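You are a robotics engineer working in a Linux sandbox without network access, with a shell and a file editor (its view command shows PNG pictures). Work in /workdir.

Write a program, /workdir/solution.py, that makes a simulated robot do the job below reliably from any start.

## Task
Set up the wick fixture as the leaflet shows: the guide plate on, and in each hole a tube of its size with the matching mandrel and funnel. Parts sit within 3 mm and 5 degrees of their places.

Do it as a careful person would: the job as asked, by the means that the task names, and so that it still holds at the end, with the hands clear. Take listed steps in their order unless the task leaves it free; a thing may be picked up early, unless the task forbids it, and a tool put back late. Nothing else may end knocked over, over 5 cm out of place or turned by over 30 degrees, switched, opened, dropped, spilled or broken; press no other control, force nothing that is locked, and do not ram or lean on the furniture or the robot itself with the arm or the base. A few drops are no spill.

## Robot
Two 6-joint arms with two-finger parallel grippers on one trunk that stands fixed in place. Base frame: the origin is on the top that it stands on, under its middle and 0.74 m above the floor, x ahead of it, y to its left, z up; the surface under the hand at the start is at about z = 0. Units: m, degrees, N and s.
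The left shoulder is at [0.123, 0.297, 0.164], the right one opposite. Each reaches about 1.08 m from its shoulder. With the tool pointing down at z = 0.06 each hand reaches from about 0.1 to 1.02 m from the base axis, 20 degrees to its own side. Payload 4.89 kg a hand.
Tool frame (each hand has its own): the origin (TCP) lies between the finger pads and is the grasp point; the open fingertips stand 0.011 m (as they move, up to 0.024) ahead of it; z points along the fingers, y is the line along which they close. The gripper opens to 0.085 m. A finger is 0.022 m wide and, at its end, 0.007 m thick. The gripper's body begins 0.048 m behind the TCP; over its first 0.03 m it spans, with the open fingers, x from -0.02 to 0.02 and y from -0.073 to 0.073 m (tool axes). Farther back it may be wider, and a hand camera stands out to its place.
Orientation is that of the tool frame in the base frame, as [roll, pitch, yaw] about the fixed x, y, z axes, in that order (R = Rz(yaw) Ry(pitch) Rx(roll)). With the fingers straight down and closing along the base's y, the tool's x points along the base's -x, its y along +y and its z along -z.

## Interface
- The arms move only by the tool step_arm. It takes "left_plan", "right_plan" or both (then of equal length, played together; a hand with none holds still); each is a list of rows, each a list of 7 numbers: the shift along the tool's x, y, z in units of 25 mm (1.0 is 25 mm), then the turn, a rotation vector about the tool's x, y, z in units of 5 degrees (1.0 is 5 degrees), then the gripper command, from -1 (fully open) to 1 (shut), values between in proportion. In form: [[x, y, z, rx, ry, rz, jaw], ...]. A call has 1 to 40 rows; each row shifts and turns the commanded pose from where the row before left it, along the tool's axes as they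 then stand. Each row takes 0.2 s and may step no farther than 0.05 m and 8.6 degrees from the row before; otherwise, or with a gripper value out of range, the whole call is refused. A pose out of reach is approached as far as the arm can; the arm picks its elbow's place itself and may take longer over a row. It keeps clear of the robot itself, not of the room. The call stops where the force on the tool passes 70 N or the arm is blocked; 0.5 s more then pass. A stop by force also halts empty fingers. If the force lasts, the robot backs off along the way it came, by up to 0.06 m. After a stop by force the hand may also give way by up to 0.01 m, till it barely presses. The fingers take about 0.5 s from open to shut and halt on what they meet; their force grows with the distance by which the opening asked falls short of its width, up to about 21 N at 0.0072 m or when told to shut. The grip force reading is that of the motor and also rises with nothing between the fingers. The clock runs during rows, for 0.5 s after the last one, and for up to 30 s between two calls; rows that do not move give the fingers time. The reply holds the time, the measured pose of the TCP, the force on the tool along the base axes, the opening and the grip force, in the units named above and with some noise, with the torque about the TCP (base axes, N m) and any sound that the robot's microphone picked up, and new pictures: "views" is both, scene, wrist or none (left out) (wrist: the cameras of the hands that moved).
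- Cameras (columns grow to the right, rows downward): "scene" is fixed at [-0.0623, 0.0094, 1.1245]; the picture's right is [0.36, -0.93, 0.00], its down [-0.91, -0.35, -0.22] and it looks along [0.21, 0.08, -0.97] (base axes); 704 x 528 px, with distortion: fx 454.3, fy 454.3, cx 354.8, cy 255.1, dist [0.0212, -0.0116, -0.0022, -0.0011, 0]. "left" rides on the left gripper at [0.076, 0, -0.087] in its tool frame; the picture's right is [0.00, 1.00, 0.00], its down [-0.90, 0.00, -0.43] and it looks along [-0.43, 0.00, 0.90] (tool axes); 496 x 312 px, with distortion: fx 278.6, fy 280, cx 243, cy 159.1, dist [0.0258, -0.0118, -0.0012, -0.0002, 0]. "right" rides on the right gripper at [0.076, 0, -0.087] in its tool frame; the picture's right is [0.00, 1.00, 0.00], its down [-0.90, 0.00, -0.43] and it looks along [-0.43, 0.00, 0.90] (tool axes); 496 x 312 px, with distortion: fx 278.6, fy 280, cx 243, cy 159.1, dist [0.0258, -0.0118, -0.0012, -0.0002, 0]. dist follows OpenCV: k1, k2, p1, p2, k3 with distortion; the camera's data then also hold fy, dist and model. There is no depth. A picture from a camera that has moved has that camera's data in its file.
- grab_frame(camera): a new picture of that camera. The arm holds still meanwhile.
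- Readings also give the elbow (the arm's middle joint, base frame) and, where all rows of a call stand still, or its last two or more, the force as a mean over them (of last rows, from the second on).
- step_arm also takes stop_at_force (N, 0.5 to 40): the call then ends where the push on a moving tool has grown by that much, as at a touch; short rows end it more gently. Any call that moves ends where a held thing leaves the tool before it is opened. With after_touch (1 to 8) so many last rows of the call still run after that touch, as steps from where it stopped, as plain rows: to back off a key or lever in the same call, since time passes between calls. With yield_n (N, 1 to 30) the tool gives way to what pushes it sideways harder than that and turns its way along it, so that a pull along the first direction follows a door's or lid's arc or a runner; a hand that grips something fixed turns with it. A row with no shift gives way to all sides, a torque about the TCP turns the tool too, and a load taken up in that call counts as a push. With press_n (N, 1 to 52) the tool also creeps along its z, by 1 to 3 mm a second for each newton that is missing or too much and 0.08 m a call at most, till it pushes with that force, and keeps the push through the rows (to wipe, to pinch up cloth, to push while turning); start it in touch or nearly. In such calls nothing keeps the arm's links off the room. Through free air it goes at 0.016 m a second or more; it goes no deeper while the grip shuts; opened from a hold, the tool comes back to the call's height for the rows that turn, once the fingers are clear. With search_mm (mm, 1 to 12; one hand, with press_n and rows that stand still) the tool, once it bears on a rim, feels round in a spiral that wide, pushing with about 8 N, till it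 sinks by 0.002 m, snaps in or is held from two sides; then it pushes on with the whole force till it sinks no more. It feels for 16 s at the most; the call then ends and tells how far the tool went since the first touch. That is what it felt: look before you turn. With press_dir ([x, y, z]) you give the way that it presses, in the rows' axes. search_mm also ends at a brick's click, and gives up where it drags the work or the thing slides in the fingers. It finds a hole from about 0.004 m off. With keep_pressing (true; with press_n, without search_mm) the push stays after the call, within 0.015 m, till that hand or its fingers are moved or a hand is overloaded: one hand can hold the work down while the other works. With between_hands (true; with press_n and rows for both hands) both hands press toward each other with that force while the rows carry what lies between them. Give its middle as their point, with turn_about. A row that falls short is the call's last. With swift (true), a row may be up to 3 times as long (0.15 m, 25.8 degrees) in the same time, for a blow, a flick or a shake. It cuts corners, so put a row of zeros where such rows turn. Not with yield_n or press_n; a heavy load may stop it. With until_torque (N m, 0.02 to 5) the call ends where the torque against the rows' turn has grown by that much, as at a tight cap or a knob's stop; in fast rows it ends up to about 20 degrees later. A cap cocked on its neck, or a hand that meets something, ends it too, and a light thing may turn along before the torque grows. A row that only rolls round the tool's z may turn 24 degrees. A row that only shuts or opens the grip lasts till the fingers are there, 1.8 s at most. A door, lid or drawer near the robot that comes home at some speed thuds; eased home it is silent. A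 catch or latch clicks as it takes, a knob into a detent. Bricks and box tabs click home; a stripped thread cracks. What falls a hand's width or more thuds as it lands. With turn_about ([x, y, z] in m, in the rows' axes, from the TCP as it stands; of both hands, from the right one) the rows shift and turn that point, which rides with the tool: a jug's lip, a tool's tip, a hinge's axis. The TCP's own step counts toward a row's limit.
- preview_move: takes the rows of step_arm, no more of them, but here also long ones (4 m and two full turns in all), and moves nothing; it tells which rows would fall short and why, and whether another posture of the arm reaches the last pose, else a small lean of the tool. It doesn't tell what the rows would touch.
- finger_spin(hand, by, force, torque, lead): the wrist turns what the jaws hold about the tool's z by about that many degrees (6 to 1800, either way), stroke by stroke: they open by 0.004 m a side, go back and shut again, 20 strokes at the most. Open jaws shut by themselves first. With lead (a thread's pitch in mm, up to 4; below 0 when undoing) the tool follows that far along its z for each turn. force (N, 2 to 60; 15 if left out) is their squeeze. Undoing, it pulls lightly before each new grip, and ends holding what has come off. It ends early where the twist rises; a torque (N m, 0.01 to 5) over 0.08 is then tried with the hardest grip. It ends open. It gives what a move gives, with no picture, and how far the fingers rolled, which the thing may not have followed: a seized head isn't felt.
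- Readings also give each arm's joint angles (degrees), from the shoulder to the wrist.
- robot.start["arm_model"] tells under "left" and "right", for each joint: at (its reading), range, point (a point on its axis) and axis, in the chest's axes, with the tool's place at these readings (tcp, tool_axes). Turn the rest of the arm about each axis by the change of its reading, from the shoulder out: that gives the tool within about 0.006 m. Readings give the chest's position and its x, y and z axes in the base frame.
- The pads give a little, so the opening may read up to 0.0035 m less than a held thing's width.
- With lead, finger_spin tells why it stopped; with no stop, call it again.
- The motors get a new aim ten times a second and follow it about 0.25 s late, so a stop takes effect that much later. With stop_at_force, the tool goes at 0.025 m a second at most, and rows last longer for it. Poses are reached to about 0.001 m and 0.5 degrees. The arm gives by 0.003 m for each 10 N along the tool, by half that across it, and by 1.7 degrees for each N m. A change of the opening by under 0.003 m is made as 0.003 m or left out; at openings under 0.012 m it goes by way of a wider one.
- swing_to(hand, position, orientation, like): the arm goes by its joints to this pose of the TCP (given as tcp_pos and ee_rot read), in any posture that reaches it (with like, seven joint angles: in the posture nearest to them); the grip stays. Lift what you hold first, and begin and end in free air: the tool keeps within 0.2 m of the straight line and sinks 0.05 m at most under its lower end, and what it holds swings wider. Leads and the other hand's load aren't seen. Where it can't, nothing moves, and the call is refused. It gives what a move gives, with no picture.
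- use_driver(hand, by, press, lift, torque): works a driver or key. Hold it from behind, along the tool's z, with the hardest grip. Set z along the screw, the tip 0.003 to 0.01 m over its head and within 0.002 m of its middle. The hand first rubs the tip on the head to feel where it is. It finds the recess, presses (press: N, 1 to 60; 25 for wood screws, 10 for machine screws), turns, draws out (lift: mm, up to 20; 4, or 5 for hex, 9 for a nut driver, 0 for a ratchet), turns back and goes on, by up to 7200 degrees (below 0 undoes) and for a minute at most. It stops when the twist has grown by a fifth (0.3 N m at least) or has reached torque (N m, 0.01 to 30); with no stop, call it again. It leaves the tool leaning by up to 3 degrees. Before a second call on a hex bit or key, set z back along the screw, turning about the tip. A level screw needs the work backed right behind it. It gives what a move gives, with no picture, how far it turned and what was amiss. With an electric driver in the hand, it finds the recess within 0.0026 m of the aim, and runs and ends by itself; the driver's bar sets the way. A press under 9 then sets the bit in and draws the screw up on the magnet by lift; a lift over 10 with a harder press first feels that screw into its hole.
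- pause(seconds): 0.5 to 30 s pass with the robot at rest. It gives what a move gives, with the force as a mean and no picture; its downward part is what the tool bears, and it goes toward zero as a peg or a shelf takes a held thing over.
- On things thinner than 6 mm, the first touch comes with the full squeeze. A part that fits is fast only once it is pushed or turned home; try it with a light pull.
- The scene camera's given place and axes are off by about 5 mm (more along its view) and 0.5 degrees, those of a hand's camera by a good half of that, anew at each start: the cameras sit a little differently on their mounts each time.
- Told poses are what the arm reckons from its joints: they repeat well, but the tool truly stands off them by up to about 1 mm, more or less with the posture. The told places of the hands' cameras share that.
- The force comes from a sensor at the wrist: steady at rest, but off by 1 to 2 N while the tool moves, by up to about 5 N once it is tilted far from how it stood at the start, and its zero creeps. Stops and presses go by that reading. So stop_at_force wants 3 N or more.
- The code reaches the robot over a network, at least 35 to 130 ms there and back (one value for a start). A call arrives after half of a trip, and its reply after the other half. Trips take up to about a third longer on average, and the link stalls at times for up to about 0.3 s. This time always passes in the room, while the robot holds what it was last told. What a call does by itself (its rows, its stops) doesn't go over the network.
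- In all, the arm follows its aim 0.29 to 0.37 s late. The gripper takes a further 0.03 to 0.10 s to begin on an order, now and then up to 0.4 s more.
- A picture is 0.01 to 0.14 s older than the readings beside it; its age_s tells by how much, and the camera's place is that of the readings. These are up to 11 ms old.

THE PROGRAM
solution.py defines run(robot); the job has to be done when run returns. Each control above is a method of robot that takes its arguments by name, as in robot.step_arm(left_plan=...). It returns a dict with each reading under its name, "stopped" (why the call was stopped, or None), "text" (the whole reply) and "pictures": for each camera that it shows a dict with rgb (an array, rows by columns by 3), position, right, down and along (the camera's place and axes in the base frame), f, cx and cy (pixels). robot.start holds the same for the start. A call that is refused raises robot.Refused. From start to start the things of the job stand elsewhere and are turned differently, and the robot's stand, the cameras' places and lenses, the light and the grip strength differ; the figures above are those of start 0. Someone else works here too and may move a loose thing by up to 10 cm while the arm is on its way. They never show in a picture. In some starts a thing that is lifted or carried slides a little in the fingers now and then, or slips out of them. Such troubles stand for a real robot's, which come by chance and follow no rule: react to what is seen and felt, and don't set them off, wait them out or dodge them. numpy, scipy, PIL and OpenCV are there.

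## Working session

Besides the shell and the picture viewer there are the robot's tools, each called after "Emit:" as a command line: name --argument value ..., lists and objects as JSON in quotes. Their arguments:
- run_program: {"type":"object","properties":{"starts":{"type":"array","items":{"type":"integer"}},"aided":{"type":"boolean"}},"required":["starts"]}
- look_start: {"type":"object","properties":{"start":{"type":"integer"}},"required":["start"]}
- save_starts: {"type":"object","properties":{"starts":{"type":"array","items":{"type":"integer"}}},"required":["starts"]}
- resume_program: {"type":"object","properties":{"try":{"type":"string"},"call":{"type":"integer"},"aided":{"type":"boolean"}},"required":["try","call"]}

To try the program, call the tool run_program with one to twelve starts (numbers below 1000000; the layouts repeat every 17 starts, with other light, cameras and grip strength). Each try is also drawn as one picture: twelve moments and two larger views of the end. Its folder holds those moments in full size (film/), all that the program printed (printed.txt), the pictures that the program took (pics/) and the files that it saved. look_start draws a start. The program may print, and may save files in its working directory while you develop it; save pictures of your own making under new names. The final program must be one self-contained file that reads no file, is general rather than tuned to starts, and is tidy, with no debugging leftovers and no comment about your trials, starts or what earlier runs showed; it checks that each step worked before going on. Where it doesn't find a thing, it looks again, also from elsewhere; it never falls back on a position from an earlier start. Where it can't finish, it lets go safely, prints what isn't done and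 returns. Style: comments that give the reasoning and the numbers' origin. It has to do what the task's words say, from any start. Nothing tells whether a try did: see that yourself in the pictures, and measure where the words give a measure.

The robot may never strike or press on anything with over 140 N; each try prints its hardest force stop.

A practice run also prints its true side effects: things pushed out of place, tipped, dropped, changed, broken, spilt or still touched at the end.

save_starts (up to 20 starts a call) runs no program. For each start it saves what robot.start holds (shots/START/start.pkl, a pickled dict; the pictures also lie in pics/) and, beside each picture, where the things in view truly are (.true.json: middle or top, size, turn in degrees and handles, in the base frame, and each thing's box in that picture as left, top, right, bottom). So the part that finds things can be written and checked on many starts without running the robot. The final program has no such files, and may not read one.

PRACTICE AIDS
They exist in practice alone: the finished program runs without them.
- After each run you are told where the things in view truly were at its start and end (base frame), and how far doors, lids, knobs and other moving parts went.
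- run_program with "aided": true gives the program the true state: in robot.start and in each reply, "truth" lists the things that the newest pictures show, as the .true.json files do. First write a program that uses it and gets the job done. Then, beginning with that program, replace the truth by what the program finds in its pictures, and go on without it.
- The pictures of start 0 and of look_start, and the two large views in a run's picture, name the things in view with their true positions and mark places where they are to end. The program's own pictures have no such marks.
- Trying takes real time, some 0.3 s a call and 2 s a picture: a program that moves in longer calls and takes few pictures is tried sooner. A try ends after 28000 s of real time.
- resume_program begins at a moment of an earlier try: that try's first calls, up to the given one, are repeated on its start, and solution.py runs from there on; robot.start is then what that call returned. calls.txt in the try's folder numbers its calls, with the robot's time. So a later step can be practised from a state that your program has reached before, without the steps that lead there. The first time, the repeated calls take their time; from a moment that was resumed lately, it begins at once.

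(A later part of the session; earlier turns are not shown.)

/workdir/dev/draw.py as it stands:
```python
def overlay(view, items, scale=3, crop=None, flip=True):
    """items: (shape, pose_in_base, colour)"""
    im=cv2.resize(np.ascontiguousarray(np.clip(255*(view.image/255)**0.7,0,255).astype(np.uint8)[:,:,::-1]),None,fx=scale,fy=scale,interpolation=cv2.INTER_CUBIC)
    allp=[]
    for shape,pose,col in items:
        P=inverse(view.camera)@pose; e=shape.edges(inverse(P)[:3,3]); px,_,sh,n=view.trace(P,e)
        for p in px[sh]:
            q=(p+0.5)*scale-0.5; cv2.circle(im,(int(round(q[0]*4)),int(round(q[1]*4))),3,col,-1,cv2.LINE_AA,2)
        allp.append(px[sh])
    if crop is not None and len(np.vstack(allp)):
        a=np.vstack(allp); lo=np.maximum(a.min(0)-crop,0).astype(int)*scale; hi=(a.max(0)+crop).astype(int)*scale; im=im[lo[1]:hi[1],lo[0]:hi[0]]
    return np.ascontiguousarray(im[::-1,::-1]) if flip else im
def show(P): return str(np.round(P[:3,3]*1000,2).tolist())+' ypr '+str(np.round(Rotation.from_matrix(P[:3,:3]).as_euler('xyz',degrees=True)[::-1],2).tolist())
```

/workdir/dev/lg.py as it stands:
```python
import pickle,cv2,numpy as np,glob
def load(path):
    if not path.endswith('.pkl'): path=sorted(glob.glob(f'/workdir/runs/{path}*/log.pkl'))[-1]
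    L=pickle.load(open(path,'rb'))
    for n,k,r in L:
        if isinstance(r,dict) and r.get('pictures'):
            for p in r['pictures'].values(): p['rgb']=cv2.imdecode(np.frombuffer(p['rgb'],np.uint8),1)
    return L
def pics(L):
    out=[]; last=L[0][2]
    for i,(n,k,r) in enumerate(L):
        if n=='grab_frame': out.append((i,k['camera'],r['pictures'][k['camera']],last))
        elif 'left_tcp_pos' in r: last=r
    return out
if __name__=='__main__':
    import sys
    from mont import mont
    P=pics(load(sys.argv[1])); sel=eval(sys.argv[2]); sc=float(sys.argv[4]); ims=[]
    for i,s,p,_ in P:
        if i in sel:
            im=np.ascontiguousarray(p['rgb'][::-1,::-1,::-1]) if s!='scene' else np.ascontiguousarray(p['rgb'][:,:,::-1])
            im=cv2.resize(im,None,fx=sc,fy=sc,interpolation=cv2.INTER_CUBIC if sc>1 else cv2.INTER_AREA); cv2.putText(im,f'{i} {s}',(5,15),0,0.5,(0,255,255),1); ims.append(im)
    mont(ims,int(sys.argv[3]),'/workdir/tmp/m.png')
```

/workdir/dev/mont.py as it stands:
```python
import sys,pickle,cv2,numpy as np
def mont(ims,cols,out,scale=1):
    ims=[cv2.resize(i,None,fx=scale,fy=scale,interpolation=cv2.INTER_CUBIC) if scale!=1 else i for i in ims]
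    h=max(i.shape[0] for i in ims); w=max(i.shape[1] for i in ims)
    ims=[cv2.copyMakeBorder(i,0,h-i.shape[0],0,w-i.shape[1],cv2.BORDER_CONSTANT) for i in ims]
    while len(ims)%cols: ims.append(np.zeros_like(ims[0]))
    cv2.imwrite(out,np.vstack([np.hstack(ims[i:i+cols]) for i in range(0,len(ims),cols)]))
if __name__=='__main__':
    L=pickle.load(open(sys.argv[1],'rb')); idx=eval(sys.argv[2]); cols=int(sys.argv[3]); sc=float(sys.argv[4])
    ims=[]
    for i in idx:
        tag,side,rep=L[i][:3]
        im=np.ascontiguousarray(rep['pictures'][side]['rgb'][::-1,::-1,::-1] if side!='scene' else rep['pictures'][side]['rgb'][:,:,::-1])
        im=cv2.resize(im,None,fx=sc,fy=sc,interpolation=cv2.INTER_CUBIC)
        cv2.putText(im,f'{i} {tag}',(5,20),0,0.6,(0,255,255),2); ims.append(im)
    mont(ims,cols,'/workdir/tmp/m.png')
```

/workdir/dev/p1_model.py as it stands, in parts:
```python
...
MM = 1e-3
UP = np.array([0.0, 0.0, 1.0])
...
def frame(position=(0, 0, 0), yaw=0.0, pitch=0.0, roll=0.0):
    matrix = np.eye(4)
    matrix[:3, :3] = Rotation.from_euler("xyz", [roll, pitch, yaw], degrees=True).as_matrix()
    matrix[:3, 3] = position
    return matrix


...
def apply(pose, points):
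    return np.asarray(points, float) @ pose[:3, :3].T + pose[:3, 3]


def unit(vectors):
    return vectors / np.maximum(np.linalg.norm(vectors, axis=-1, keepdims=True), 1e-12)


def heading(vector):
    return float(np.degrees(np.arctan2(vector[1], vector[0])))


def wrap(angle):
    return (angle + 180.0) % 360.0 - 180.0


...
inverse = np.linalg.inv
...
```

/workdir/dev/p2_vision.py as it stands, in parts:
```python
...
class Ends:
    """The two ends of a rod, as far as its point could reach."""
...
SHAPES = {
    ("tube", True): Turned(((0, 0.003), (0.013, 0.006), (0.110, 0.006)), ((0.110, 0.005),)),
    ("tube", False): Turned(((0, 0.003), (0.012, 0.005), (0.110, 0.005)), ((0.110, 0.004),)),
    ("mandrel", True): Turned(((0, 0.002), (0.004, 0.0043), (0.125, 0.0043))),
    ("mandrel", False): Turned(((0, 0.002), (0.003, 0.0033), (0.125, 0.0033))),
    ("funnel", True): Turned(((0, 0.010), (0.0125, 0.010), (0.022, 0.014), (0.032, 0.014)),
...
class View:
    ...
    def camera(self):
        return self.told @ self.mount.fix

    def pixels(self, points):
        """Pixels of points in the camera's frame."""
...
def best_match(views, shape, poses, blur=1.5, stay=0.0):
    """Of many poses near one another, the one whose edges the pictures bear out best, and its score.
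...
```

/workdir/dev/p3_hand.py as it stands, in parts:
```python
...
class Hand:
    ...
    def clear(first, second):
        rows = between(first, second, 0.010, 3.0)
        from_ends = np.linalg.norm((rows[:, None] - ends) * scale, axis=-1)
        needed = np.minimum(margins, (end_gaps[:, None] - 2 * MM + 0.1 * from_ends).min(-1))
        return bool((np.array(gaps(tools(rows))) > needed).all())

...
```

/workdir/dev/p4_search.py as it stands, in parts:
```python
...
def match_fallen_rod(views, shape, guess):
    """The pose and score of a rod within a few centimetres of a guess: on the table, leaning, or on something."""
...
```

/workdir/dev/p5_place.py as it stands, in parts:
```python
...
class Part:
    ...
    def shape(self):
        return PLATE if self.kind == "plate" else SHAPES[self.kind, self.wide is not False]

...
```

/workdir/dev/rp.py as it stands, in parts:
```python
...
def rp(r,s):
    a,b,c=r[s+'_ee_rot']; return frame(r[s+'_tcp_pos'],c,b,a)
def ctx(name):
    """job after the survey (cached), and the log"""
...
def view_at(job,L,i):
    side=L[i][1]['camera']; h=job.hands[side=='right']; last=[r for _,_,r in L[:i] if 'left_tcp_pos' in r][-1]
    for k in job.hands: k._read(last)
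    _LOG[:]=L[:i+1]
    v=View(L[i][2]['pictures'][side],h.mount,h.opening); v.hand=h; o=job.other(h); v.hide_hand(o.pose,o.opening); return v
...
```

Emit:
run_program --starts '[33,34,35,36]' --aided true

```text
start 33: the program ran to its end; ended at 1596 s after 1103 calls; force stops 0; side effects: none; picture: runs/024_start33/film.png
truly, at the start (base frame, m): guide plate middle [0.072, 0.177, 0.005], turned 168.0 degrees; wide copper tube middle [0.35, 0.322, 0.06], turned -90.0 degrees; thick mandrel middle [0.35, -0.193, 0.068], turned -90.0 degrees; wide funnel middle [0.363, -0.054, 0.016], turned -49.0 degrees; narrow copper tube middle [0.35, 0.367, 0.06], turned -90.0 degrees; thin mandrel middle [0.35, -0.284, 0.068], turned -90.0 degrees; narrow funnel middle [0.191, 0.065, 0.016], turned -173.0 degrees; narrow copper tube middle [0.35, 0.232, 0.06], turned -90.0 degrees; thin mandrel middle [0.351, -0.328, 0.068], turned -90.0 degrees; narrow funnel middle [0.281, -0.317, 0.016], turned -80.0 degrees; wide copper tube middle [0.35, 0.277, 0.06], turned -90.0 degrees; thick mandrel middle [0.35, -0.238, 0.068], turned -90.0 degrees; wide funnel middle [0.114, 0.008, 0.016], turned 85.0 degrees; wick leaflet middle [0.52, 0.084, 0.133], turned -94.0 degrees; starter kit leaflet middle [0.851, -0.5, 0.133], turned 90.0 degrees
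truly, at the end (base frame, m): guide plate middle [0.291, 0.02, 0.067], turned 90.0 degrees; wide copper tube middle [0.29, 0.088, 0.063], turned -15.0 degrees; thick mandrel middle [0.291, 0.088, 0.083], turned -75.0 degrees; wide funnel middle [0.39, -0.149, 0.012], turned 6.0 degrees; narrow copper tube middle [0.29, 0.043, 0.063], turned -63.0 degrees; thin mandrel middle [0.29, 0.043, 0.083], turned -75.0 degrees; narrow funnel middle [0.29, -0.003, 0.124], turned -120.0 degrees; narrow copper tube middle [0.29, -0.003, 0.063], turned -135.0 degrees; thin mandrel middle [0.29, -0.003, 0.083], turned 152.0 degrees; narrow funnel middle [0.27, -0.4, 0.012], turned -33.0 degrees; wide copper tube middle [0.29, -0.047, 0.063], turned -179.0 degrees; thick mandrel middle [0.291, -0.047, 0.083], turned -105.0 degrees; wide funnel middle [0.291, -0.048, 0.124], turned 130.0 degrees
wide tube: INJECTED: the held thing left the tool
narrow tube: INJECTED: the held thing left the tool
narrow mandrel: INJECTED: the held thing left the tool
wide mandrel: INJECTED: the held thing left the tool
wide mandrel: INJECTED: the held thing left the tool
wide funnel: INJECTED: the held thing left the tool
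wide funnel: no hand can take the wide funnel where it is
wide funnel: no hand can take the wide funnel where it is
wide funnel: no hand can take the wide funnel where it is
wide funnel: no hand can take the wide funnel where it is
wide funnel: no hand can take the wide funnel where it is
wide funnel: no hand can take the wide funnel where it is
wide funnel: no hand can take the wide funnel where it is
wide funnel: no hand can take the wide funnel where it is
wide funnel: no hand can take the wide funnel where it is
narrow funnel: INJECTED: the held thing left the tool
narrow funnel: the right arm finds no clear way
narrow funnel: the right arm finds no clear way
narrow funnel: the right arm finds no clear way
narrow funnel: the right arm finds no clear way
narrow funnel: the right arm finds no clear way
narrow funnel: the right arm finds no clear way
narrow funnel: the right arm finds no clear way
narrow funnel: the right arm finds no clear way
Not in place: wide funnel, narrow funnel
calls 1097 pics 259 sim 1595.6 cpu 125

start 34: the program ran to its end; ended at 1592 s after 987 calls; force stops 0; side effects: none; picture: runs/024_start34/film.png
truly, at the start (base frame, m): guide plate middle [0.229, 0.442, 0.005], turned 104.0 degrees; wide copper tube middle [0.4, 0.473, 0.06], turned -90.0 degrees; thick mandrel middle [0.4, -0.042, 0.068], turned -90.0 degrees; wide funnel middle [0.26, 0.162, 0.016], turned 50.0 degrees; narrow copper tube middle [0.4, 0.517, 0.06], turned -90.0 degrees; thin mandrel middle [0.4, -0.134, 0.068], turned -90.0 degrees; narrow funnel middle [0.247, 0.22, 0.016], turned 139.0 degrees; narrow copper tube middle [0.4, 0.382, 0.06], turned -90.0 degrees; thin mandrel middle [0.401, -0.178, 0.068], turned -90.0 degrees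; wide copper tube middle [0.4, 0.428, 0.06], turned -90.0 degrees; thick mandrel middle [0.4, -0.087, 0.068], turned -90.0 degrees; wide funnel middle [0.326, -0.076, 0.016], turned 112.0 degrees; wick leaflet middle [0.567, 0.169, 0.133], turned -83.0 degrees
truly, at the end (base frame, m): guide plate middle [0.34, 0.17, 0.067], turned -90.0 degrees; wide copper tube middle [0.34, 0.238, 0.063], turned 72.0 degrees; thick mandrel middle [0.34, 0.238, 0.083], turned -90.0 degrees; wide funnel middle [0.26, 0.162, 0.016], turned 50.0 degrees; narrow copper tube middle [0.34, 0.193, 0.063], turned 45.0 degrees; thin mandrel middle [0.339, 0.148, 0.083], turned -59.0 degrees; narrow funnel middle [0.247, 0.22, 0.016], turned 139.0 degrees; thin mandrel middle [0.389, -0.093, 0.044], turned -175.0 degrees; narrow funnel middle [0.091, -0.213, 0.016], turned 26.0 degrees; wide copper tube middle [0.34, 0.103, 0.063], turned 0.0 degrees; thick mandrel middle [0.339, 0.103, 0.083], turned -60.0 degrees; wide funnel middle [0.326, -0.076, 0.016], turned 112.0 degrees; wick leaflet middle [0.568, 0.169, 0.133], turned -83.0 degrees
plate: INJECTED: the held thing left the tool
wide tube: INJECTED: the held thing left the tool
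wide tube: INJECTED: the held thing left the tool
wide tube: INJECTED: the held thing left the tool
wide tube: no hand can take the wide tube where it is
narrow tube: INJECTED: the held thing left the tool
narrow mandrel: INJECTED: the held thing left the tool
narrow mandrel: no hand can take the narrow mandrel where it is
narrow mandrel: no hand can take the narrow mandrel where it is
narrow mandrel: INJECTED: the held thing left the tool
narrow mandrel: INJECTED: the held thing left the tool
narrow mandrel: no hand can take the narrow mandrel where it is
narrow mandrel: no hand can take the narrow mandrel where it is
narrow mandrel: no hand can take the narrow mandrel where it is
narrow mandrel: no hand can take the narrow mandrel where it is
narrow mandrel: no hand can take the narrow mandrel where it is
Not in place: narrow mandrel, wide funnel, wide funnel, narrow funnel, narrow funnel
calls 979 pics 250 sim 1592.3 cpu 230

start 35: the program ran to its end; ended at 1328 s after 1056 calls; force stops 0; side effects: none; picture: runs/024_start35/film.png
truly, at the start (base frame, m): guide plate middle [0.173, 0.247, 0.005], turned 133.0 degrees; wide copper tube middle [0.4, 0.272, 0.06], turned -90.0 degrees; thick mandrel middle [0.4, -0.243, 0.068], turned -90.0 degrees; wide funnel middle [0.256, 0.042, 0.016], turned 47.0 degrees; narrow copper tube middle [0.4, 0.317, 0.06], turned -90.0 degrees; thin mandrel middle [0.4, -0.334, 0.068], turned -90.0 degrees; narrow copper tube middle [0.4, 0.182, 0.06], turned -90.0 degrees; thin mandrel middle [0.401, -0.379, 0.068], turned -90.0 degrees; narrow funnel middle [0.321, -0.408, 0.016], turned 20.0 degrees; wide copper tube middle [0.4, 0.227, 0.06], turned -90.0 degrees; thick mandrel middle [0.4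, -0.288, 0.068], turned -90.0 degrees; wide funnel middle [0.579, -0.28, 0.016], turned -96.0 degrees; wick leaflet middle [0.573, 0.029, 0.133], turned -86.0 degrees
truly, at the end (base frame, m): guide plate middle [0.34, -0.03, 0.067], turned 90.0 degrees; wide copper tube middle [0.34, 0.038, 0.063], turned -135.0 degrees; thick mandrel middle [0.34, 0.039, 0.082], turned -101.0 degrees; wide funnel middle [0.34, 0.038, 0.124], turned 1.0 degrees; narrow copper tube middle [0.34, -0.007, 0.063], turned -152.0 degrees; thin mandrel middle [0.341, -0.007, 0.083], turned -60.0 degrees; narrow funnel middle [0.212, -0.266, 0.012], turned -146.0 degrees; narrow copper tube middle [0.34, -0.053, 0.063], turned -135.0 degrees; thin mandrel middle [0.34, -0.053, 0.083], turned -60.0 degrees; narrow funnel middle [0.34, -0.053, 0.124], turned -40.0 degrees; wide copper tube middle [0.34, -0.097, 0.063], turned -1.0 degrees; thick mandrel middle [0.34, -0.097, 0.082], turned -61.0 degrees; wide funnel middle [0.34, -0.097, 0.124], turned -148.0 degrees
narrow tube: INJECTED: the held thing left the tool
wide mandrel: INJECTED: the held thing left the tool
wide mandrel: INJECTED: the held thing left the tool
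wide mandrel: no hand can take the wide mandrel where it is
wide mandrel: no hand can take the wide mandrel where it is
wide mandrel: no hand can take the wide mandrel where it is
wide mandrel: no hand can take the wide mandrel where it is
wide mandrel: no hand can take the wide mandrel where it is
narrow funnel: INJECTED: the held thing left the tool
narrow funnel: the right arm finds no clear way
narrow funnel: the right arm finds no clear way
narrow funnel: the right arm finds no clear way
narrow funnel: the right arm finds no clear way
narrow funnel: the right arm finds no clear way
narrow funnel: the right arm finds no clear way
narrow funnel: the right arm finds no clear way
narrow funnel: the right arm finds no clear way
Not in place: narrow funnel
calls 1053 pics 191 sim 1313.0 cpu 132

start 36: the program ran to its end; ended at 1532 s after 840 calls; force stops 0; side effects: none; picture: runs/024_start36/film.png
truly, at the start (base frame, m): guide plate middle [0.084, 0.185, 0.005], turned 77.0 degrees; wide copper tube middle [0.3, 0.322, 0.06], turned -90.0 degrees; thick mandrel middle [0.3, -0.193, 0.068], turned -90.0 degrees; narrow copper tube middle [0.3, 0.367, 0.06], turned -90.0 degrees; thin mandrel middle [0.3, -0.284, 0.068], turned -90.0 degrees; narrow funnel middle [0.07, -0.048, 0.016], turned 49.0 degrees; narrow copper tube middle [0.3, 0.232, 0.06], turned -90.0 degrees; thin mandrel middle [0.301, -0.328, 0.068], turned -90.0 degrees; narrow funnel middle [0.441, -0.255, 0.016], turned 2.0 degrees; wide copper tube middle [0.3, 0.277, 0.06], turned -90.0 degrees; thick mandrel middle [0.3, -0.238, 0.068], turned -90.0 degrees; wide funnel middle [0.362, 0.09, 0.016], turned -138.0 degrees; wick leaflet middle [0.494, 0.02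, 0.133], turned -90.0 degrees; starter kit leaflet middle [0.801, -0.5, 0.133], turned 90.0 degrees
truly, at the end (base frame, m): guide plate middle [0.24, 0.019, 0.067], turned -90.0 degrees; wide copper tube middle [0.24, 0.087, 0.063], turned 40.0 degrees; thick mandrel middle [0.3, -0.193, 0.068], turned -90.0 degrees; narrow copper tube middle [0.29, 0.271, 0.045], turned -1.0 degrees; thin mandrel middle [0.3, -0.284, 0.068], turned -90.0 degrees; narrow funnel middle [0.07, -0.048, 0.016], turned 49.0 degrees; narrow copper tube middle [0.24, -0.003, 0.063], turned -75.0 degrees; thin mandrel middle [0.301, -0.328, 0.068], turned -90.0 degrees; narrow funnel middle [0.441, -0.255, 0.016], turned 2.0 degrees; wide copper tube middle [0.24, -0.048, 0.063], turned 180.0 degrees; thick mandrel middle [0.3, -0.238, 0.068], turned -90.0 degrees; wide funnel middle [0.369, 0.081, 0.016], turned -166.0 degrees
plate: INJECTED: the held thing left the tool
narrow tube: INJECTED: the held thing left the tool
wide tube: INJECTED: the held thing left the tool
wide tube: the wide tube does not look home
narrow tube: INJECTED: the held thing left the tool
narrow tube: INJECTED: the held thing left the tool
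narrow tube: INJECTED: the held thing left the tool
narrow tube: INJECTED: the held thing left the tool
narrow tube: no hand can take the narrow tube where it is
narrow tube: INJECTED: the held thing left the tool
narrow tube: INJECTED: the held thing left the tool
narrow tube: no hand can take the narrow tube where it is
narrow tube: no hand can take the narrow tube where it is
narrow tube: no hand can take the narrow tube where it is
Not in place: narrow tube, mandrel, mandrel, mandrel, mandrel, wide funnel, wide funnel, narrow funnel, narrow funnel
calls 832 pics 211 sim 1531.6 cpu 216
```

```bash
cd /workdir/dev; python rec.py 024 | cut -c1-900
```

```text
== 024_start33
178  <INJ wide tube> x x e.15,.52 e.52,.18 X239 l90 s0.69 [-1,-0,0]t90 P => 284 t1
300  <INJ narrow tube> X311 l0 s0.80 [-0,-0,-0]t0 P => 343 t0
359  <INJ narrow mandrel> x e.2,.22 e.18,.16 X413 l109 s0.53 [-0,-0,-0]t109 S e.2,.24 e.23,.18 X447 l90 s0.51 [-1,-0,-0]t90 P => 475 t179
521  <INJ wide mandrel> X532 l0 s0.82 [-1,-2,-0]t3 P => 559 t0
576  <INJ wide mandrel> X587 l0 s0.81 [-2,-3,-0]t4 P => 615 t0
662  <INJ wide funnel> x X710 l80 s0.62 [-0,-0,0]t80 ROLL710 <l no hand can take the wide funnel where it is> X730 l80 s0.72 [0,-0,0]t80 ROLL730 <l no hand can take the wide funnel where it is> X752 l80 s0.72 [0,-0,0]t80 ROLL752 <l no hand can take the wide funnel where it is> X773 l80 s0.66 [-0,-0,0]t80 ROLL773 <l no hand can take the wide funnel where it is> X792 l80 s0.72 [0,-0,0]t80 ROLL792 <l no hand can take the wide funnel where it is> X812 l80 s0.63 [-0,-0,0]t80 ROLL812 <l no hand can take the wide funnel where it is> X834 l80 s0.71 [-0,-0,0]t80 ROLL834 <l no hand can take the wide funnel where it is> X855 l80 s0.72 [-0,-0,0]t80 ROLL855 <l no hand can take the wide funnel where it is> X875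 l80 s0.72 [-0,-0,0]t80 ROLL875 <l no hand can take the wide funnel where it is> P => 914 t0
931  <INJ narrow funnel> x X979 l80 s0.72 [0,-0,0]t78 S X1007 l80 s0.64 [0,0,0]t78 P <narrow funnel the right arm finds no clear way> X1019 l80 s0.64 [0,0,0]t78 P <narrow funnel the right arm finds no clear way> X1031 l80 s0.64 [0,0,0]t78 P <narrow funnel the right arm finds no clear way> X1043 l80 s0.63 [0,0,0]t78 P <narrow funnel the right arm finds no clear way> X1055 l80 s0.64 [0,0,0]t78 P <narrow funnel the right arm finds no clear way> X1067 l80 s0.62 [0,0,0]t78 P <narrow funnel the right arm finds no clear way> X1079 l80 s0.64 [0,0,0]t78 P <narrow funnel the right arm finds no clear way> X1091 l80 s0.62 [0,0,0]t78 P <narrow funnel the right arm finds no clear way> => ??
== 024_start34
84  <INJ plate INJECTED:> X95 l0 s0.76 [-0,-0,0]t0 P => 115 t0
199  <INJ wide tube> x e.4,.62 e.61,.27 X254 l90 s0.75 [-0,-0,0]t90 ROLL254 <INJ wide tube> e.61,.27 e.6,.24 X275 l90 s0.76 [-0,-0,0]t90 ROLL275 <INJ wide tube> e.58,.27 e.59,.27 X296 l90 s0.75 [-0,-0,0]t90 ROLL296 <ube no hand can take the wide tube where it is> e.59,.25 e.6,.24 X318 l90 s0.76 [-0,-0,0]t90 S e.6,.24 e.59,.27 X352 l90 s0.76 [-0,-0,0]t90 P => 387 t0
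404  <INJ narrow tube> x x e.19,.2 e.32,.23 X469 l90 s0.59 [0,-0,0]t90 S e.38,.24 e.35,.26 X500 l90 s0.62 [0,-0,-0]t90 S e.33,.24 e.36,.22 X534 l90 s0.62 [0,-0,0]t90 P => 562 t0
578  <INJ narrow mandrel> x e.0,-.03 e.02,-.01 X635 l102 s0.49 [-29,148,-60]t0 ROLL635 <o hand can take the narrow mandrel where it is> x e-.11,-.13 e-.08,-.05 X666 l90 s0.45 [-28,176,-64]t0 ROLL666 <o hand can take the narrow mandrel where it is> x e-.07,-.13 e-.1,-.07 X697 l90 s0.50 [-29,198,-58]t0 ROLL697 <INJ narrow mandrel> x e-.12,-.1 e-.02,-.06 X726 l90 s0.48 [-29,177,-58]t0 ROLL726 <INJ narrow mandrel> x e-.13,-.11 e-.08,-.06 X755 l90 s0.48 [-29,183,-58]t0 ROLL755 <o hand can take the narrow mandrel where it is> x e-.12,-.13 e-.1,-.07 X786 l90 s0.48 [-28,186,-58]t0 ROLL786 <o hand can take the narrow mandrel where it is> x e-.15,-.2 e-.05,-.07 X817 l90 s0.42 [-27,170,-64]t0 ROLL817 <o hand can take the narrow mandrel where it is> x e-.05,-.08 e-.08,-.06 X848 l90 s0.47 [-28,192,-59]t0 ROLL848 <o hand can take the narrow mandrel where it is> x e-.14,-.11 e-.09,-.08 X879 l95 s0.47 [
== 024_start35
221  <INJ narrow tube> X232 l0 s0.81 [0,1,0]t0 P => 265 t1
371  <INJ wide mandrel> x x e.35,.28 e.35,.16 X439 l90 s0.62 [-0,1,-0]t90 ROLL439 <INJ wide mandrel> e.53,.3 e.41,.24 X462 l90 s0.69 [-0,1,-0]t90 ROLL462 < no hand can take the wide mandrel where it is> e.43,.33 e.37,.24 X489 l90 s0.55 [-0,0,-0]t90 ROLL489 < no hand can take the wide mandrel where it is> e.47,.28 e.37,.22 X516 l90 s0.59 [-0,0,-0]t90 ROLL516 < no hand can take the wide mandrel where it is> e.52,.33 e.44,.18 X543 l90 s0.68 [-0,1,-0]t90 ROLL543 < no hand can take the wide mandrel where it is> e.47,.27 e.43,.23 X569 l90 s0.70 [0,0,0]t90 ROLL569 < no hand can take the wide mandrel where it is> e.5,.24 e.46,.24 X597 l90 s0.74 [0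,0,-0]t90 P => 627 t0
737  <INJ narrow funnel> x X786 l180 s0.84 [-0,1,0]t180 S <narrow funnel the right arm finds no clear way> <narrow funnel the right arm finds no clear way> <narrow funnel the right arm finds no clear way> <narrow funnel the right arm finds no clear way> <narrow funnel the right arm finds no clear way> <narrow funnel the right arm finds no clear way> <narrow funnel the right arm finds no clear way> <narrow funnel the right arm finds no clear way> => ??
== 024_start36
81  <INJ plate INJECTED:> X92 l0 s0.80 [0,1,0]t0 P => 112 t0
126  <INJ narrow tube> x e.34,.34 e.28,.38 X180 l90 s0.65 [0,0,0]t90 S e.45,.34 e.42,.28 X214 l90 s0.63 [0,0,-0]t90 P => 245 t0
306  <INJ wide tube> x x e.32,.45 e.46,.24 X369 l90 s0.71 [0,1,0]t90 S e.49,.29 e.52,.2 X404 l90 s0.72 [-0,0,0]t90 P => 438 t1
438  <wide tube the wide tube does not look home> => 451 t1
507  <INJ narrow tube> x e.23,.2 e.15,.12 X559 l90 s0.42 [379,-268,-58]t1 ROLL559 <INJ narrow tube> e.18,.16 e.11,.1 X579 l92 s0.41 [374,-259,-51]t1 ROLL579 <INJ narrow tube> e.15,.13 e.06,.02 X600 l92 s0.40 [374,-285,-50]t1 ROLL600 <INJ narrow tube> e.11,.13 e-.01,.07 X621 l90 s0.37 [375,-207,-58]t1 ROLL621 <e no hand can take the narrow tube where it is> e.21,.09 e.0,-.06 X633 l87 s0.44 [374,-194,-48]t1 ROLL633 <INJ narrow tube> e.23,.14 e.26,.16 X650 l90 s0.58 [374,-129,-57]t1 ROLL650 <INJ narrow tube> e.16,.14 e.04,.09 X707 l90 s0.28 [30,44,-58]t0 e.1,.04 e.03,-.04 X721 l100 s0.42 [376,-166,-55]t1 S ROLL725 <e no hand can take the narrow tube where it is> e.11,.04 e-.0,-.08 X736 l90 s0.29 [383,-113,-65]t1 e.16,.13 e.06,.03 X782 l90 s0.31 [27,-40,-57]t2 e.17,.18 e.13,.13 X799 l90 s0.45 [378,-272,-57]t1 ROLL799 <e no hand can take the narrow tube where it is> e.2,.15 e.08,.07 X822 l90 
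```

```bash
cd /workdir/dev; python lg.py 024_start33 "[410,413,444,447]" 2 1.8; grep -n "^\[4[0-4]" ../runs/024_start33/debug.txt | cut -c1-200 | head -30
```

```text
138:[407 t568]    ends True [0.2, 0.22] [0.41, 0.43]
139:[407 t568]    ends False [0.14, 0.14] [0.5, 0.52]
140:[407 t568]    ends False [0.22, 0.21] [0.45, 0.42]
141:[407 t568]    ends False [0.15, 0.17] [0.45, 0.48]
142:[413 t583]    ends True [0.18, 0.16] [0.44, 0.42]
143:[413 t583]    ends False [0.12, 0.22] [0.48, 0.53]
144:[413 t583]    ends False [0.14, 0.19] [0.51, 0.51]
145:[413 t583]    ends False [0.17, 0.14] [0.48, 0.45]
146:[413 t583] examined narrow mandrel [335.6,-171.8,42.7][-89.6,71.2,180.0] 108.8 0.5314 5 T[thin [-0.9,-0.7,-0.5] tilt 109 yaw 18.0]
147:[413 t583] plan narrow mandrel right 21.15 [0.3352,-0.13,0.0421] [-89.555,-15.0,0.0] [254.2,-204.5,3.3][0.0,90.0,-135.0]
148:[417 t600]   located narrow mandrel [336.4,-171.6,42.7][-90.7,71.2,180.0] 0.8151 T[thin [1.1,-0.5,-0.5] tilt 109 yaw 18.0]
149:[417 t600] plan narrow mandrel right 21.71 [0.3369,-0.1298,0.0421] [-90.6682,-15.0,0.0] [254.2,-204.5,3.3][0.0,90.0,-135.0]
150:[420 t602]   located narrow mandrel [336.5,-171.5,42.7][-90.7,71.2,180.0] 0.7982 T[thin [1.2,-0.4,-0.5] tilt 109 yaw 18.0]
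151:[420 t602]   located narrow mandrel [336.6,-171.6,42.7][-89.9,71.2,180.0] 0.812 T[thin [0.6,-0.4,-0.5] tilt 109 yaw 18.0]
152:[423 t608] gripped 0.0065 [-0.1,0.4,1.2] [-0.0917,0.5092,0.693]
153:[424 t608]   closed T[thin [0.6,-0.4,-0.5] tilt 109 yaw 18.0]
154:[441 t641]    ends True [0.2, 0.24] [0.51, 0.53]
155:[441 t641]    ends False [0.14, 0.25] [0.48, 0.54]
156:[441 t641]    ends False [0.19, 0.24] [0.5, 0.54]
157:[441 t641]    ends False [0.19, 0.27] [0.48, 0.51]
158:[447 t649]    ends True [0.23, 0.18] [0.51, 0.5]
159:[447 t649]    ends False [0.24, 0.17] [0.52, 0.49]
160:[447 t649]    ends False [0.24, 0.17] [0.48, 0.45]
161:[447 t649]    ends False [0.18, 0.12] [0.48, 0.45]
162:[447 t649] examined narrow mandrel [165.4,-115.9,3.8][132.9,89.6,-180.0] 90.41 0.5138 5 T[thin [-1.0,-0.7,-0.7] tilt 90 yaw 44.0]
163:[447 t649] plan narrow mandrel right 12.41 [0.2447,-0.2013,0.0274] [-47.1164,25.0,0.0] None
```

View /workdir/tmp/m.png

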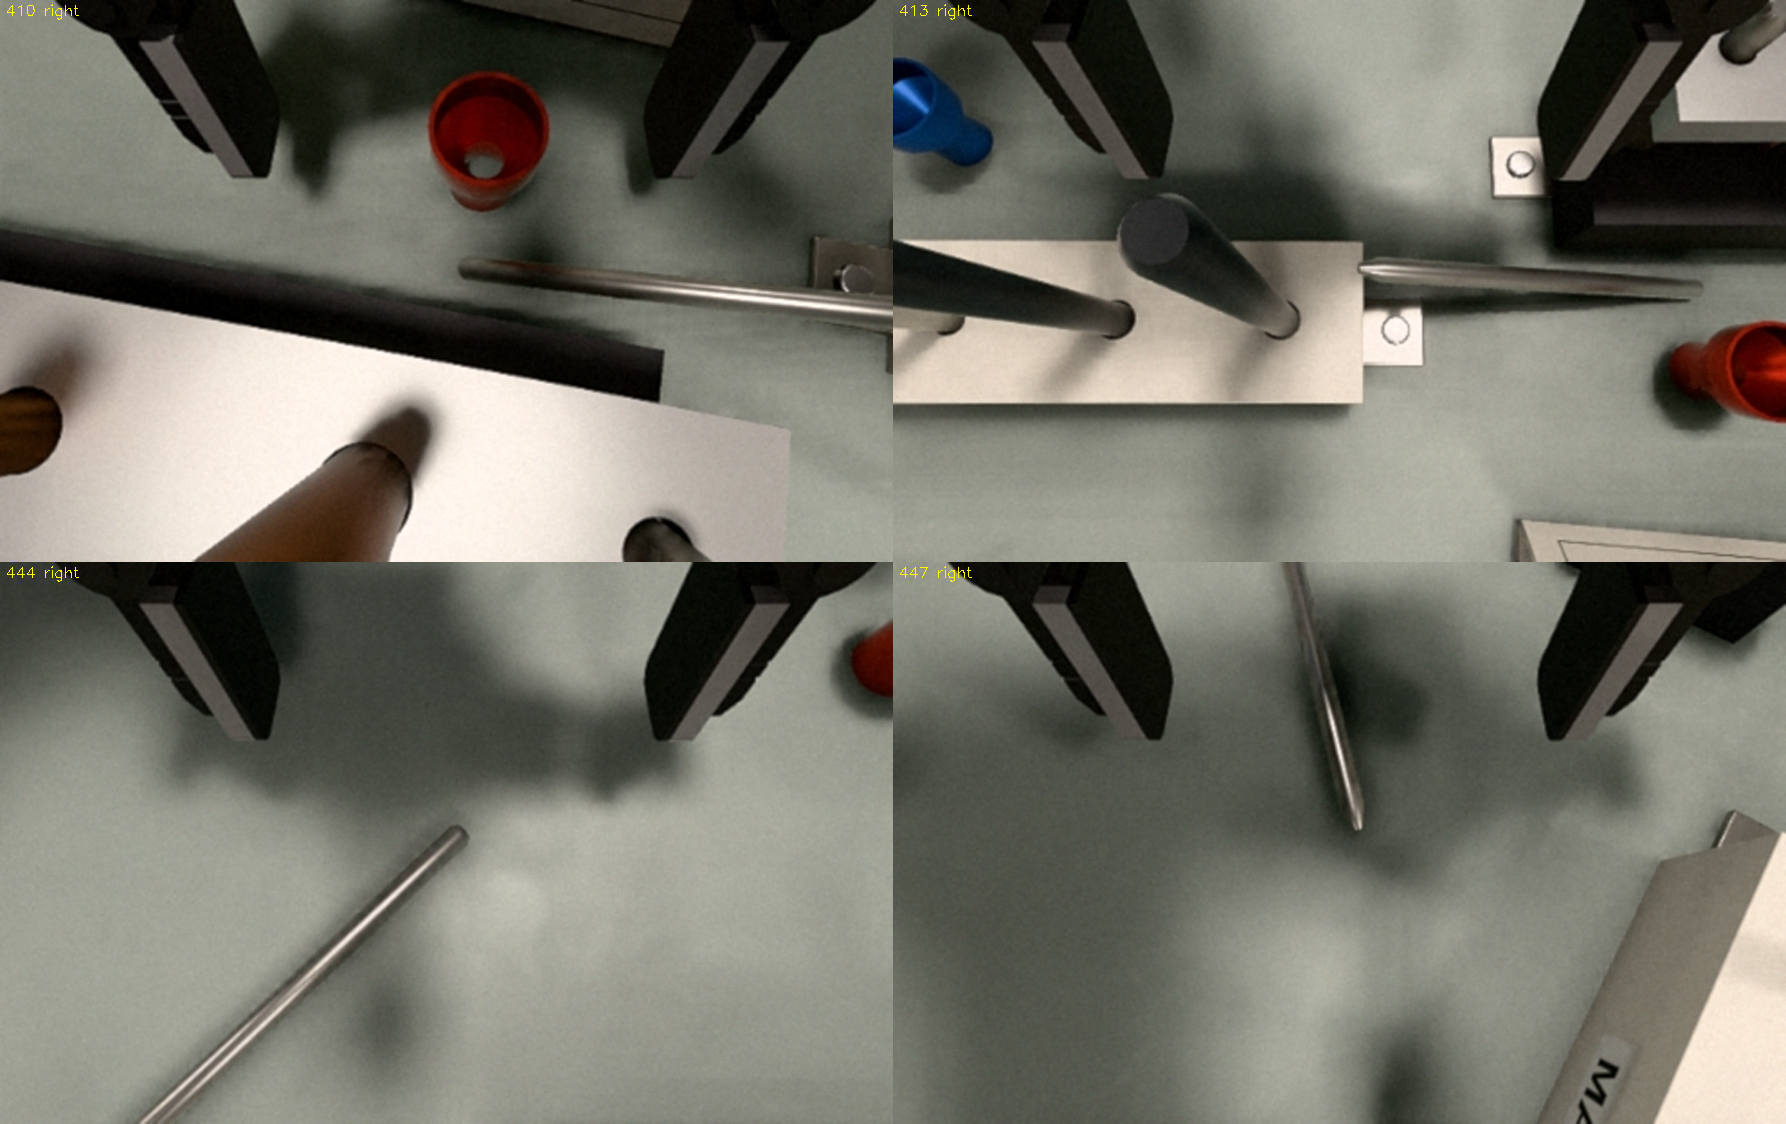

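```bash
cd /workdir/dev; cat > t15.py <<'EOF'
exec(open('/workdir/dev/rp.py').read())
import re
ims=[]
for name,call,kind,wide in [('024_start33',447,'mandrel',False),('024_start33',413,'mandrel',False),('024_start35',439,'mandrel',True),('024_start35',597,'mandrel',True),('024_start36',404,'tube',True),('024_start36',214,'tube',False)]:
    job,L=ctx(name); shape=SHAPES[kind,wide]
    l=[l for l in open(f'/workdir/runs/{name}/debug.txt') if l.startswith(f'[{call} ') and 'examined' in l][0]
    p,a=[eval(x) for x in re.findall(r'\[[-\d.,]+\]',l)[:2]]; pose=frame(np.array(p)/1000,*a)
    g=[i for i in range(call-8,call+1) if L[i][0]=='grab_frame'][-2:]
    for i,end,sg in zip(g,(0,shape.length),(1,-1)):
        v=view_at(job,L,i); o=apply(pose,end*UP); ax=sg*pose[:3,2]; side=unit(np.cross(ax,v.camera[:3,3]-o))
        u,w=np.meshgrid(np.arange(-6,22,0.08),np.arange(-9,9,0.08)); P=o+MM*(u[...,None]*ax+w[...,None]*side)
        im=cv2.remap(v.image,v.pixels(apply(inverse(v.camera),P)).astype(np.float32),None,cv2.INTER_CUBIC)
        im=np.ascontiguousarray(np.clip((im-im.min())*255/(np.percentile(im,99)-im.min()),0,255).astype(np.uint8)[:,:,::-1])
        for k in range(-5,22): cv2.line(im,(int((k+6)/.08),0),(int((k+6)/.08),14 if k%5==0 else 6),(0,255,255),1)
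        for k in range(-8,9): cv2.line(im,(0,int((k+9)/.08)),(14 if k%4==0 else 6,int((k+9)/.08)),(0,255,255),1)
        ims.append(im)
mont(ims,4,'/workdir/tmp/m.png')
EOF
python t15.py
```

```text
/workdir/dev/t15.py:13: RuntimeWarning: invalid value encountered in divide
  im=np.ascontiguousarray(np.clip((im-im.min())*255/(np.percentile(im,99)-im.min()),0,255).astype(np.uint8)[:,:,::-1])
/workdir/dev/t15.py:13: RuntimeWarning: invalid value encountered in cast
  im=np.ascontiguousarray(np.clip((im-im.min())*255/(np.percentile(im,99)-im.min()),0,255).astype(np.uint8)[:,:,::-1])
```

View /workdir/tmp/m.png

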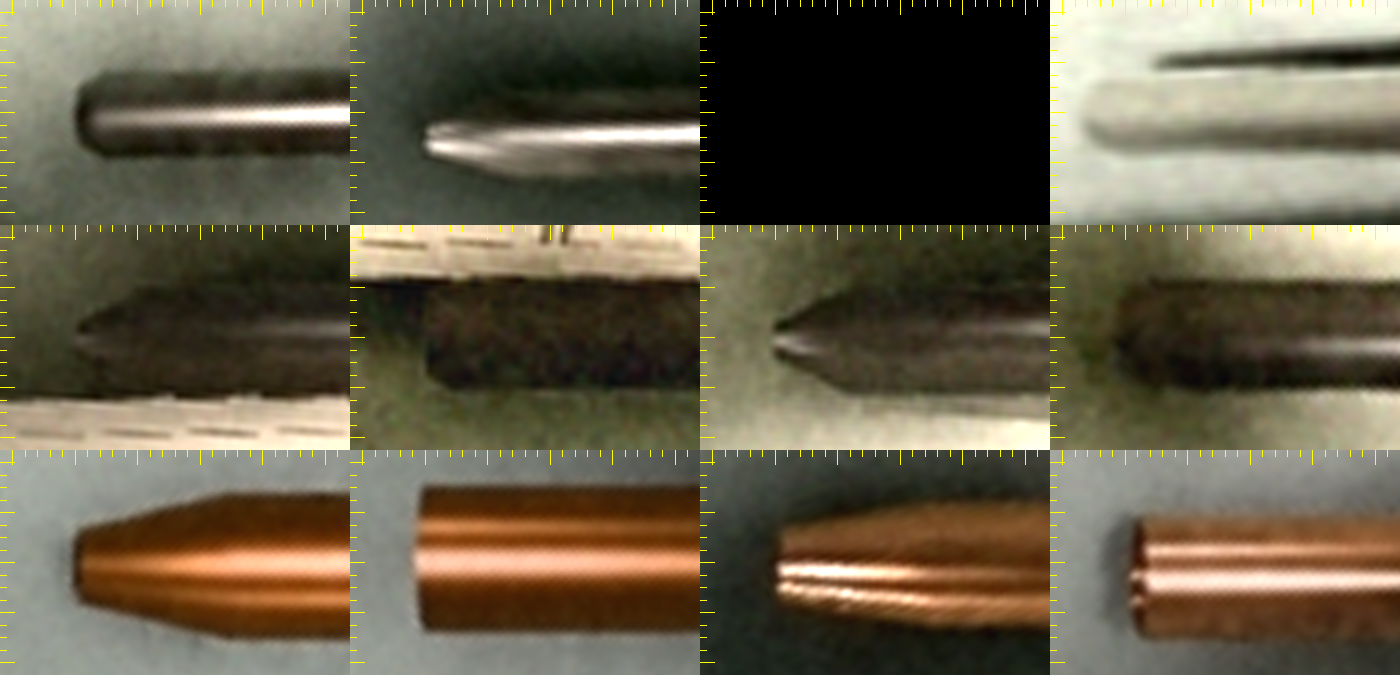

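```bash
cd /workdir/dev; sed -i 's/Turned(((0, 0.002), (0.004, 0.0043), (0.125, 0.0043)))/Turned(((0, 0.0013), (0.006, 0.0043), (0.125, 0.0043)))/; s/Turned(((0, 0.002), (0.003, 0.0033), (0.125, 0.0033)))/Turned(((0, 0.0013), (0.006, 0.0033), (0.125, 0.0033)))/' p2_vision.py; grep -n '"mandrel", ' p2_vision.py
cat > t16.py <<'EOF'
# re-run the estimator on every examined fallen rod of some runs
exec(open('/workdir/dev/rp.py').read())
import re
def cases(names,kinds=('tube','mandrel')):
  for name in names:
    job,L=ctx(name)
    for l in open(f'/workdir/runs/{name}/debug.txt'):
        m=re.match(r'\[(\d+) t\d+\] examined (\w+) (tube|mandrel) (\[.*?\])(\[.*?\]) (\S+) (\S+) (\d) T',l)
        if not m or float(m[6])<10 or m[3] not in kinds: continue
        call=int(m[1]); pose=frame(np.array(eval(m[4]))/1000,*eval(m[5])); shape=SHAPES[m[3],m[2]=='wide']
        g=[i for i in range(call-40,call+1) if L[i][0]=='grab_frame'][-int(m[8]):]
        c=apply(pose,shape.length/2*UP)
        T=[t for i in g for t in L[i][2]['truth'] if m[3] in t['name'] and t['tilt']>10 and np.linalg.norm(t['centre']-c)<0.03]
        yield name,call,m[3],shape,pose,[view_at(job,L,i) for i in g],T[0] if T else None
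if __name__=='__main__':
  for name,call,kind,shape,pose,views,t in cases(sys.argv[1:]):
    out=[]; _d=dbg
    def dbg(*a): out.append(a)
    r=''
    for vs in (views[:3],views):
        out.clear(); w,s=match_fallen_rod(vs,shape,pose)
        e=best_match(vs,Ends(shape),[w],blur=0.7)[1]
        r+=f' | flat{out[0][2]} s{s:.2f} e{e:.2f} turn{abs(round(wrap(heading(w[:2,2])-heading(pose[:2,2]))))}'+(f' err{1000*np.linalg.norm(apply(w,shape.length/2*UP)-t["centre"]):.0f}' if t else '')
    dbg=_d; print(name[-2:],call,kind[:3],'TRUE' if t else 'false',r,flush=True)
EOF
(python t16.py 024_start33 024_start35 024_start36 > ../tmp/a.txt 2>&1 &  python t16.py 024_start34 > ../tmp/b.txt 2>&1; wait); cat ../tmp/a.txt ../tmp/b.txt
```

```text
102:    ("mandrel", True): Turned(((0, 0.0013), (0.006, 0.0043), (0.125, 0.0043))),
103:    ("mandrel", False): Turned(((0, 0.0013), (0.006, 0.0033), (0.125, 0.0033))),
33 239 tub TRUE  | flat[0.51, 0.25] s0.72 e0.51 turn0 err1 | flat[0.52, 0.25] s0.72 e0.52 turn0 err1
33 413 man TRUE  | flat[0.09, 0.13] s0.56 e0.34 turn0 err1 | flat[0.16, 0.15] s0.55 e0.32 turn0 err1
33 447 man TRUE  | flat[0.14, 0.36] s0.57 e0.36 turn179 err1 | flat[0.18, 0.33] s0.55 e0.33 turn179 err1
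35 439 man TRUE  | flat[0.38, 0.19] s0.66 e0.38 turn0 err1 | flat[0.34, 0.14] s0.64 e0.34 turn1 err1
35 462 man TRUE  | flat[0.47, 0.21] s0.71 e0.47 turn0 err1 | flat[0.44, 0.12] s0.69 e0.44 turn0 err1
35 489 man TRUE  | flat[0.42, 0.24] s0.70 e0.42 turn0 err1 | flat[0.41, 0.11] s0.66 e0.41 turn0 err1
35 516 man TRUE  | flat[0.43, 0.23] s0.64 e0.43 turn0 err1 | flat[0.33, 0.16] s0.60 e0.28 turn2 err2
35 543 man TRUE  | flat[0.45, 0.26] s0.73 e0.45 turn0 err1 | flat[0.39, 0.25] s0.65 e0.39 turn0 err1
35 569 man TRUE  | flat[0.42, 0.27] s0.74 e0.42 turn0 err0 | flat[0.39, 0.25] s0.67 e0.39 turn0 err1
35 597 man TRUE  | flat[0.36, 0.21] s0.66 e0.36 turn0 err1 | flat[0.35, 0.2] s0.65 e0.35 turn0 err1
36 180 tub TRUE  | flat[0.43, 0.24] s0.67 e0.43 turn0 err1 | flat[0.41, 0.2] s0.65 e0.41 turn0 err1
36 214 tub TRUE  | flat[0.45, 0.33] s0.67 e0.45 turn1 err1 | flat[0.42, 0.28] s0.63 e0.42 turn0 err1
36 369 tub TRUE  | flat[0.43, 0.28] s0.66 e0.43 turn0 err1 | flat[0.46, 0.19] s0.68 e0.46 turn0 err1
36 404 tub TRUE  | flat[0.49, 0.29] s0.70 e0.49 turn0 err1 | flat[0.52, 0.2] s0.72 e0.52 turn0 err1
36 559 tub false  | flat[0.23, 0.19] s0.54 e0.23 turn0 | flat[0.15, 0.12] s0.41 e0.15 turn0
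36 579 tub false  | flat[0.18, 0.16] s0.49 e0.21 turn1 | flat[0.12, 0.1] s0.46 e0.15 turn0
36 600 tub false  | flat[0.01, 0.03] s0.43 e0.17 turn2 | flat[0.07, 0.04] s0.40 e0.12 turn0
36 621 tub false  | flat[0.03, -0.02] s0.32 e0.09 turn173 | flat[0.07, -0.02] s0.38 e0.07 turn0
36 633 tub false  | flat[0.21, 0.2] s0.54 e0.21 turn0 | flat[0.14, 0.12] s0.44 e0.14 turn0
36 650 tub false  | flat[0.24, 0.16] s0.54 e0.24 turn0 | flat[0.26, 0.16] s0.57 e0.26 turn0
36 707 tub false  | flat[0.06, 0.05] s0.38 e0.18 turn0 | flat[0.06, 0.06] s0.25 e0.06 turn1
36 721 tub false  | flat[0.04, -0.06] s0.31 e0.04 turn7 | flat[0.03, -0.05] s0.42 e0.17 turn0
36 736 tub false  | flat[0.09, 0.08] s0.32 e0.09 turn0 | flat[0.09, 0.08] s0.32 e0.09 turn0
36 782 tub false  | flat[0.06, 0.05] s0.37 e0.19 turn180 | flat[0.07, 0.02] s0.30 e0.07 turn0
36 799 tub false  | flat[0.21, 0.18] s0.54 e0.21 turn0 | flat[0.13, 0.12] s0.45 e0.13 turn0
36 822 tub false  | flat[0.2, 0.17] s0.49 e0.20 turn0 | flat[0.08, 0.08] s0.45 e0.12 turn0
34 254 tub TRUE  | flat[0.62, 0.3] s0.75 e0.62 turn0 err1 | flat[0.61, 0.27] s0.75 e0.61 turn0 err1
34 275 tub TRUE  | flat[0.61, 0.28] s0.76 e0.61 turn0 err1 | flat[0.6, 0.25] s0.75 e0.60 turn0 err1
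34 296 tub TRUE  | flat[0.58, 0.28] s0.75 e0.58 turn0 err1 | flat[0.58, 0.28] s0.75 e0.58 turn0 err1
34 318 tub TRUE  | flat[0.59, 0.25] s0.76 e0.59 turn0 err1 | flat[0.57, 0.28] s0.74 e0.57 turn0 err1
34 352 tub TRUE  | flat[0.6, 0.24] s0.76 e0.60 turn0 err1 | flat[0.59, 0.27] s0.76 e0.59 turn0 err1
34 469 tub TRUE  | flat[0.3, 0.19] s0.58 e0.30 turn0 err1 | flat[0.33, 0.23] s0.59 e0.33 turn0 err1
34 500 tub TRUE  | flat[0.38, 0.24] s0.64 e0.38 turn0 err1 | flat[0.35, 0.26] s0.62 e0.35 turn0 err1
34 534 tub TRUE  | flat[0.33, 0.25] s0.60 e0.33 turn0 err1 | flat[0.36, 0.22] s0.62 e0.36 turn0 err1
34 635 man false  | flat[-0.01, 0.0] s0.33 e0.14 turn0 | flat[0.02, 0.05] s0.44 e0.19 turn0
34 666 man false  | flat[-0.04, -0.05] s0.41 e-0.02 turn1 | flat[0.0, -0.0] s0.44 e0.00 turn0
34 697 man false  | flat[-0.08, -0.08] s0.43 e0.04 turn0 | flat[-0.03, -0.06] s0.49 e0.06 turn0
34 726 man false  | flat[-0.05, -0.05] s0.43 e0.06 turn180 | flat[0.0, -0.01] s0.47 e0.08 turn0
34 755 man false  | flat[-0.05, -0.05] s0.42 e0.07 turn0 | flat[-0.0, -0.01] s0.46 e0.06 turn0
34 786 man false  | flat[-0.04, -0.05] s0.45 e0.07 turn180 | flat[0.03, -0.02] s0.42 e0.03 turn0
34 817 man false  | flat[-0.02, -0.05] s0.41 e-0.02 turn1 | flat[-0.01, 0.01] s0.42 e0.01 turn180
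34 848 man false  | flat[-0.03, -0.05] s0.32 e-0.03 turn0 | flat[0.0, -0.05] s0.43 e0.05 turn0
34 879 man false  | flat[-0.05, -0.04] s0.42 e0.02 turn179 | flat[-0.02, -0.03] s0.45 e0.05 turn1
```

```bash
cd /workdir/dev; grep -h "fallen" ../runs/024_start34/debug.txt | grep "^\[6[0-3]" | cut -c1-100;  grep -h "fallen" ../runs/024_start36/debug.txt | grep "^\[5[0-5]"| cut -c1-100; python - <<'EOF'
import lg,cv2,numpy as np
from mont import mont
ims=[]
for name,calls in (('024_start34',range(590,602)),('024_start36',range(507,520))):
    L=lg.load(name)
    g=[i for i in calls if L[i][0]=='grab_frame'][-3:]; print(g)
    ims+=[np.ascontiguousarray(L[i][2]['pictures'][L[i][1]['camera']]['rgb'][::-1,::-1,::-1]) for i in g]
mont(ims,3,'/workdir/tmp/m.png')
EOF
```

```text
[617 t947]    fallen [360.0,106.9,75.3][89.0,0.0,0.0] 0.3815
[617 t947]    fallen [362.0,149.0,38.3][88.5,0.0,0.0] 0.3628
[617 t947]    fallen [357.0,212.0,38.3][90.0,0.0,0.0] 0.3428
[617 t947]    fallen [670.0,383.0,21.3][168.5,0.0,0.0] 0.24
[544 t913]    fallen [611.0,-313.1,5.0][91.0,0.0,0.0] 0.3797
[544 t913]    fallen [247.0,32.0,40.0][91.5,0.0,0.0] 0.353
[594, 597, 600]
[512, 515, 518]
```

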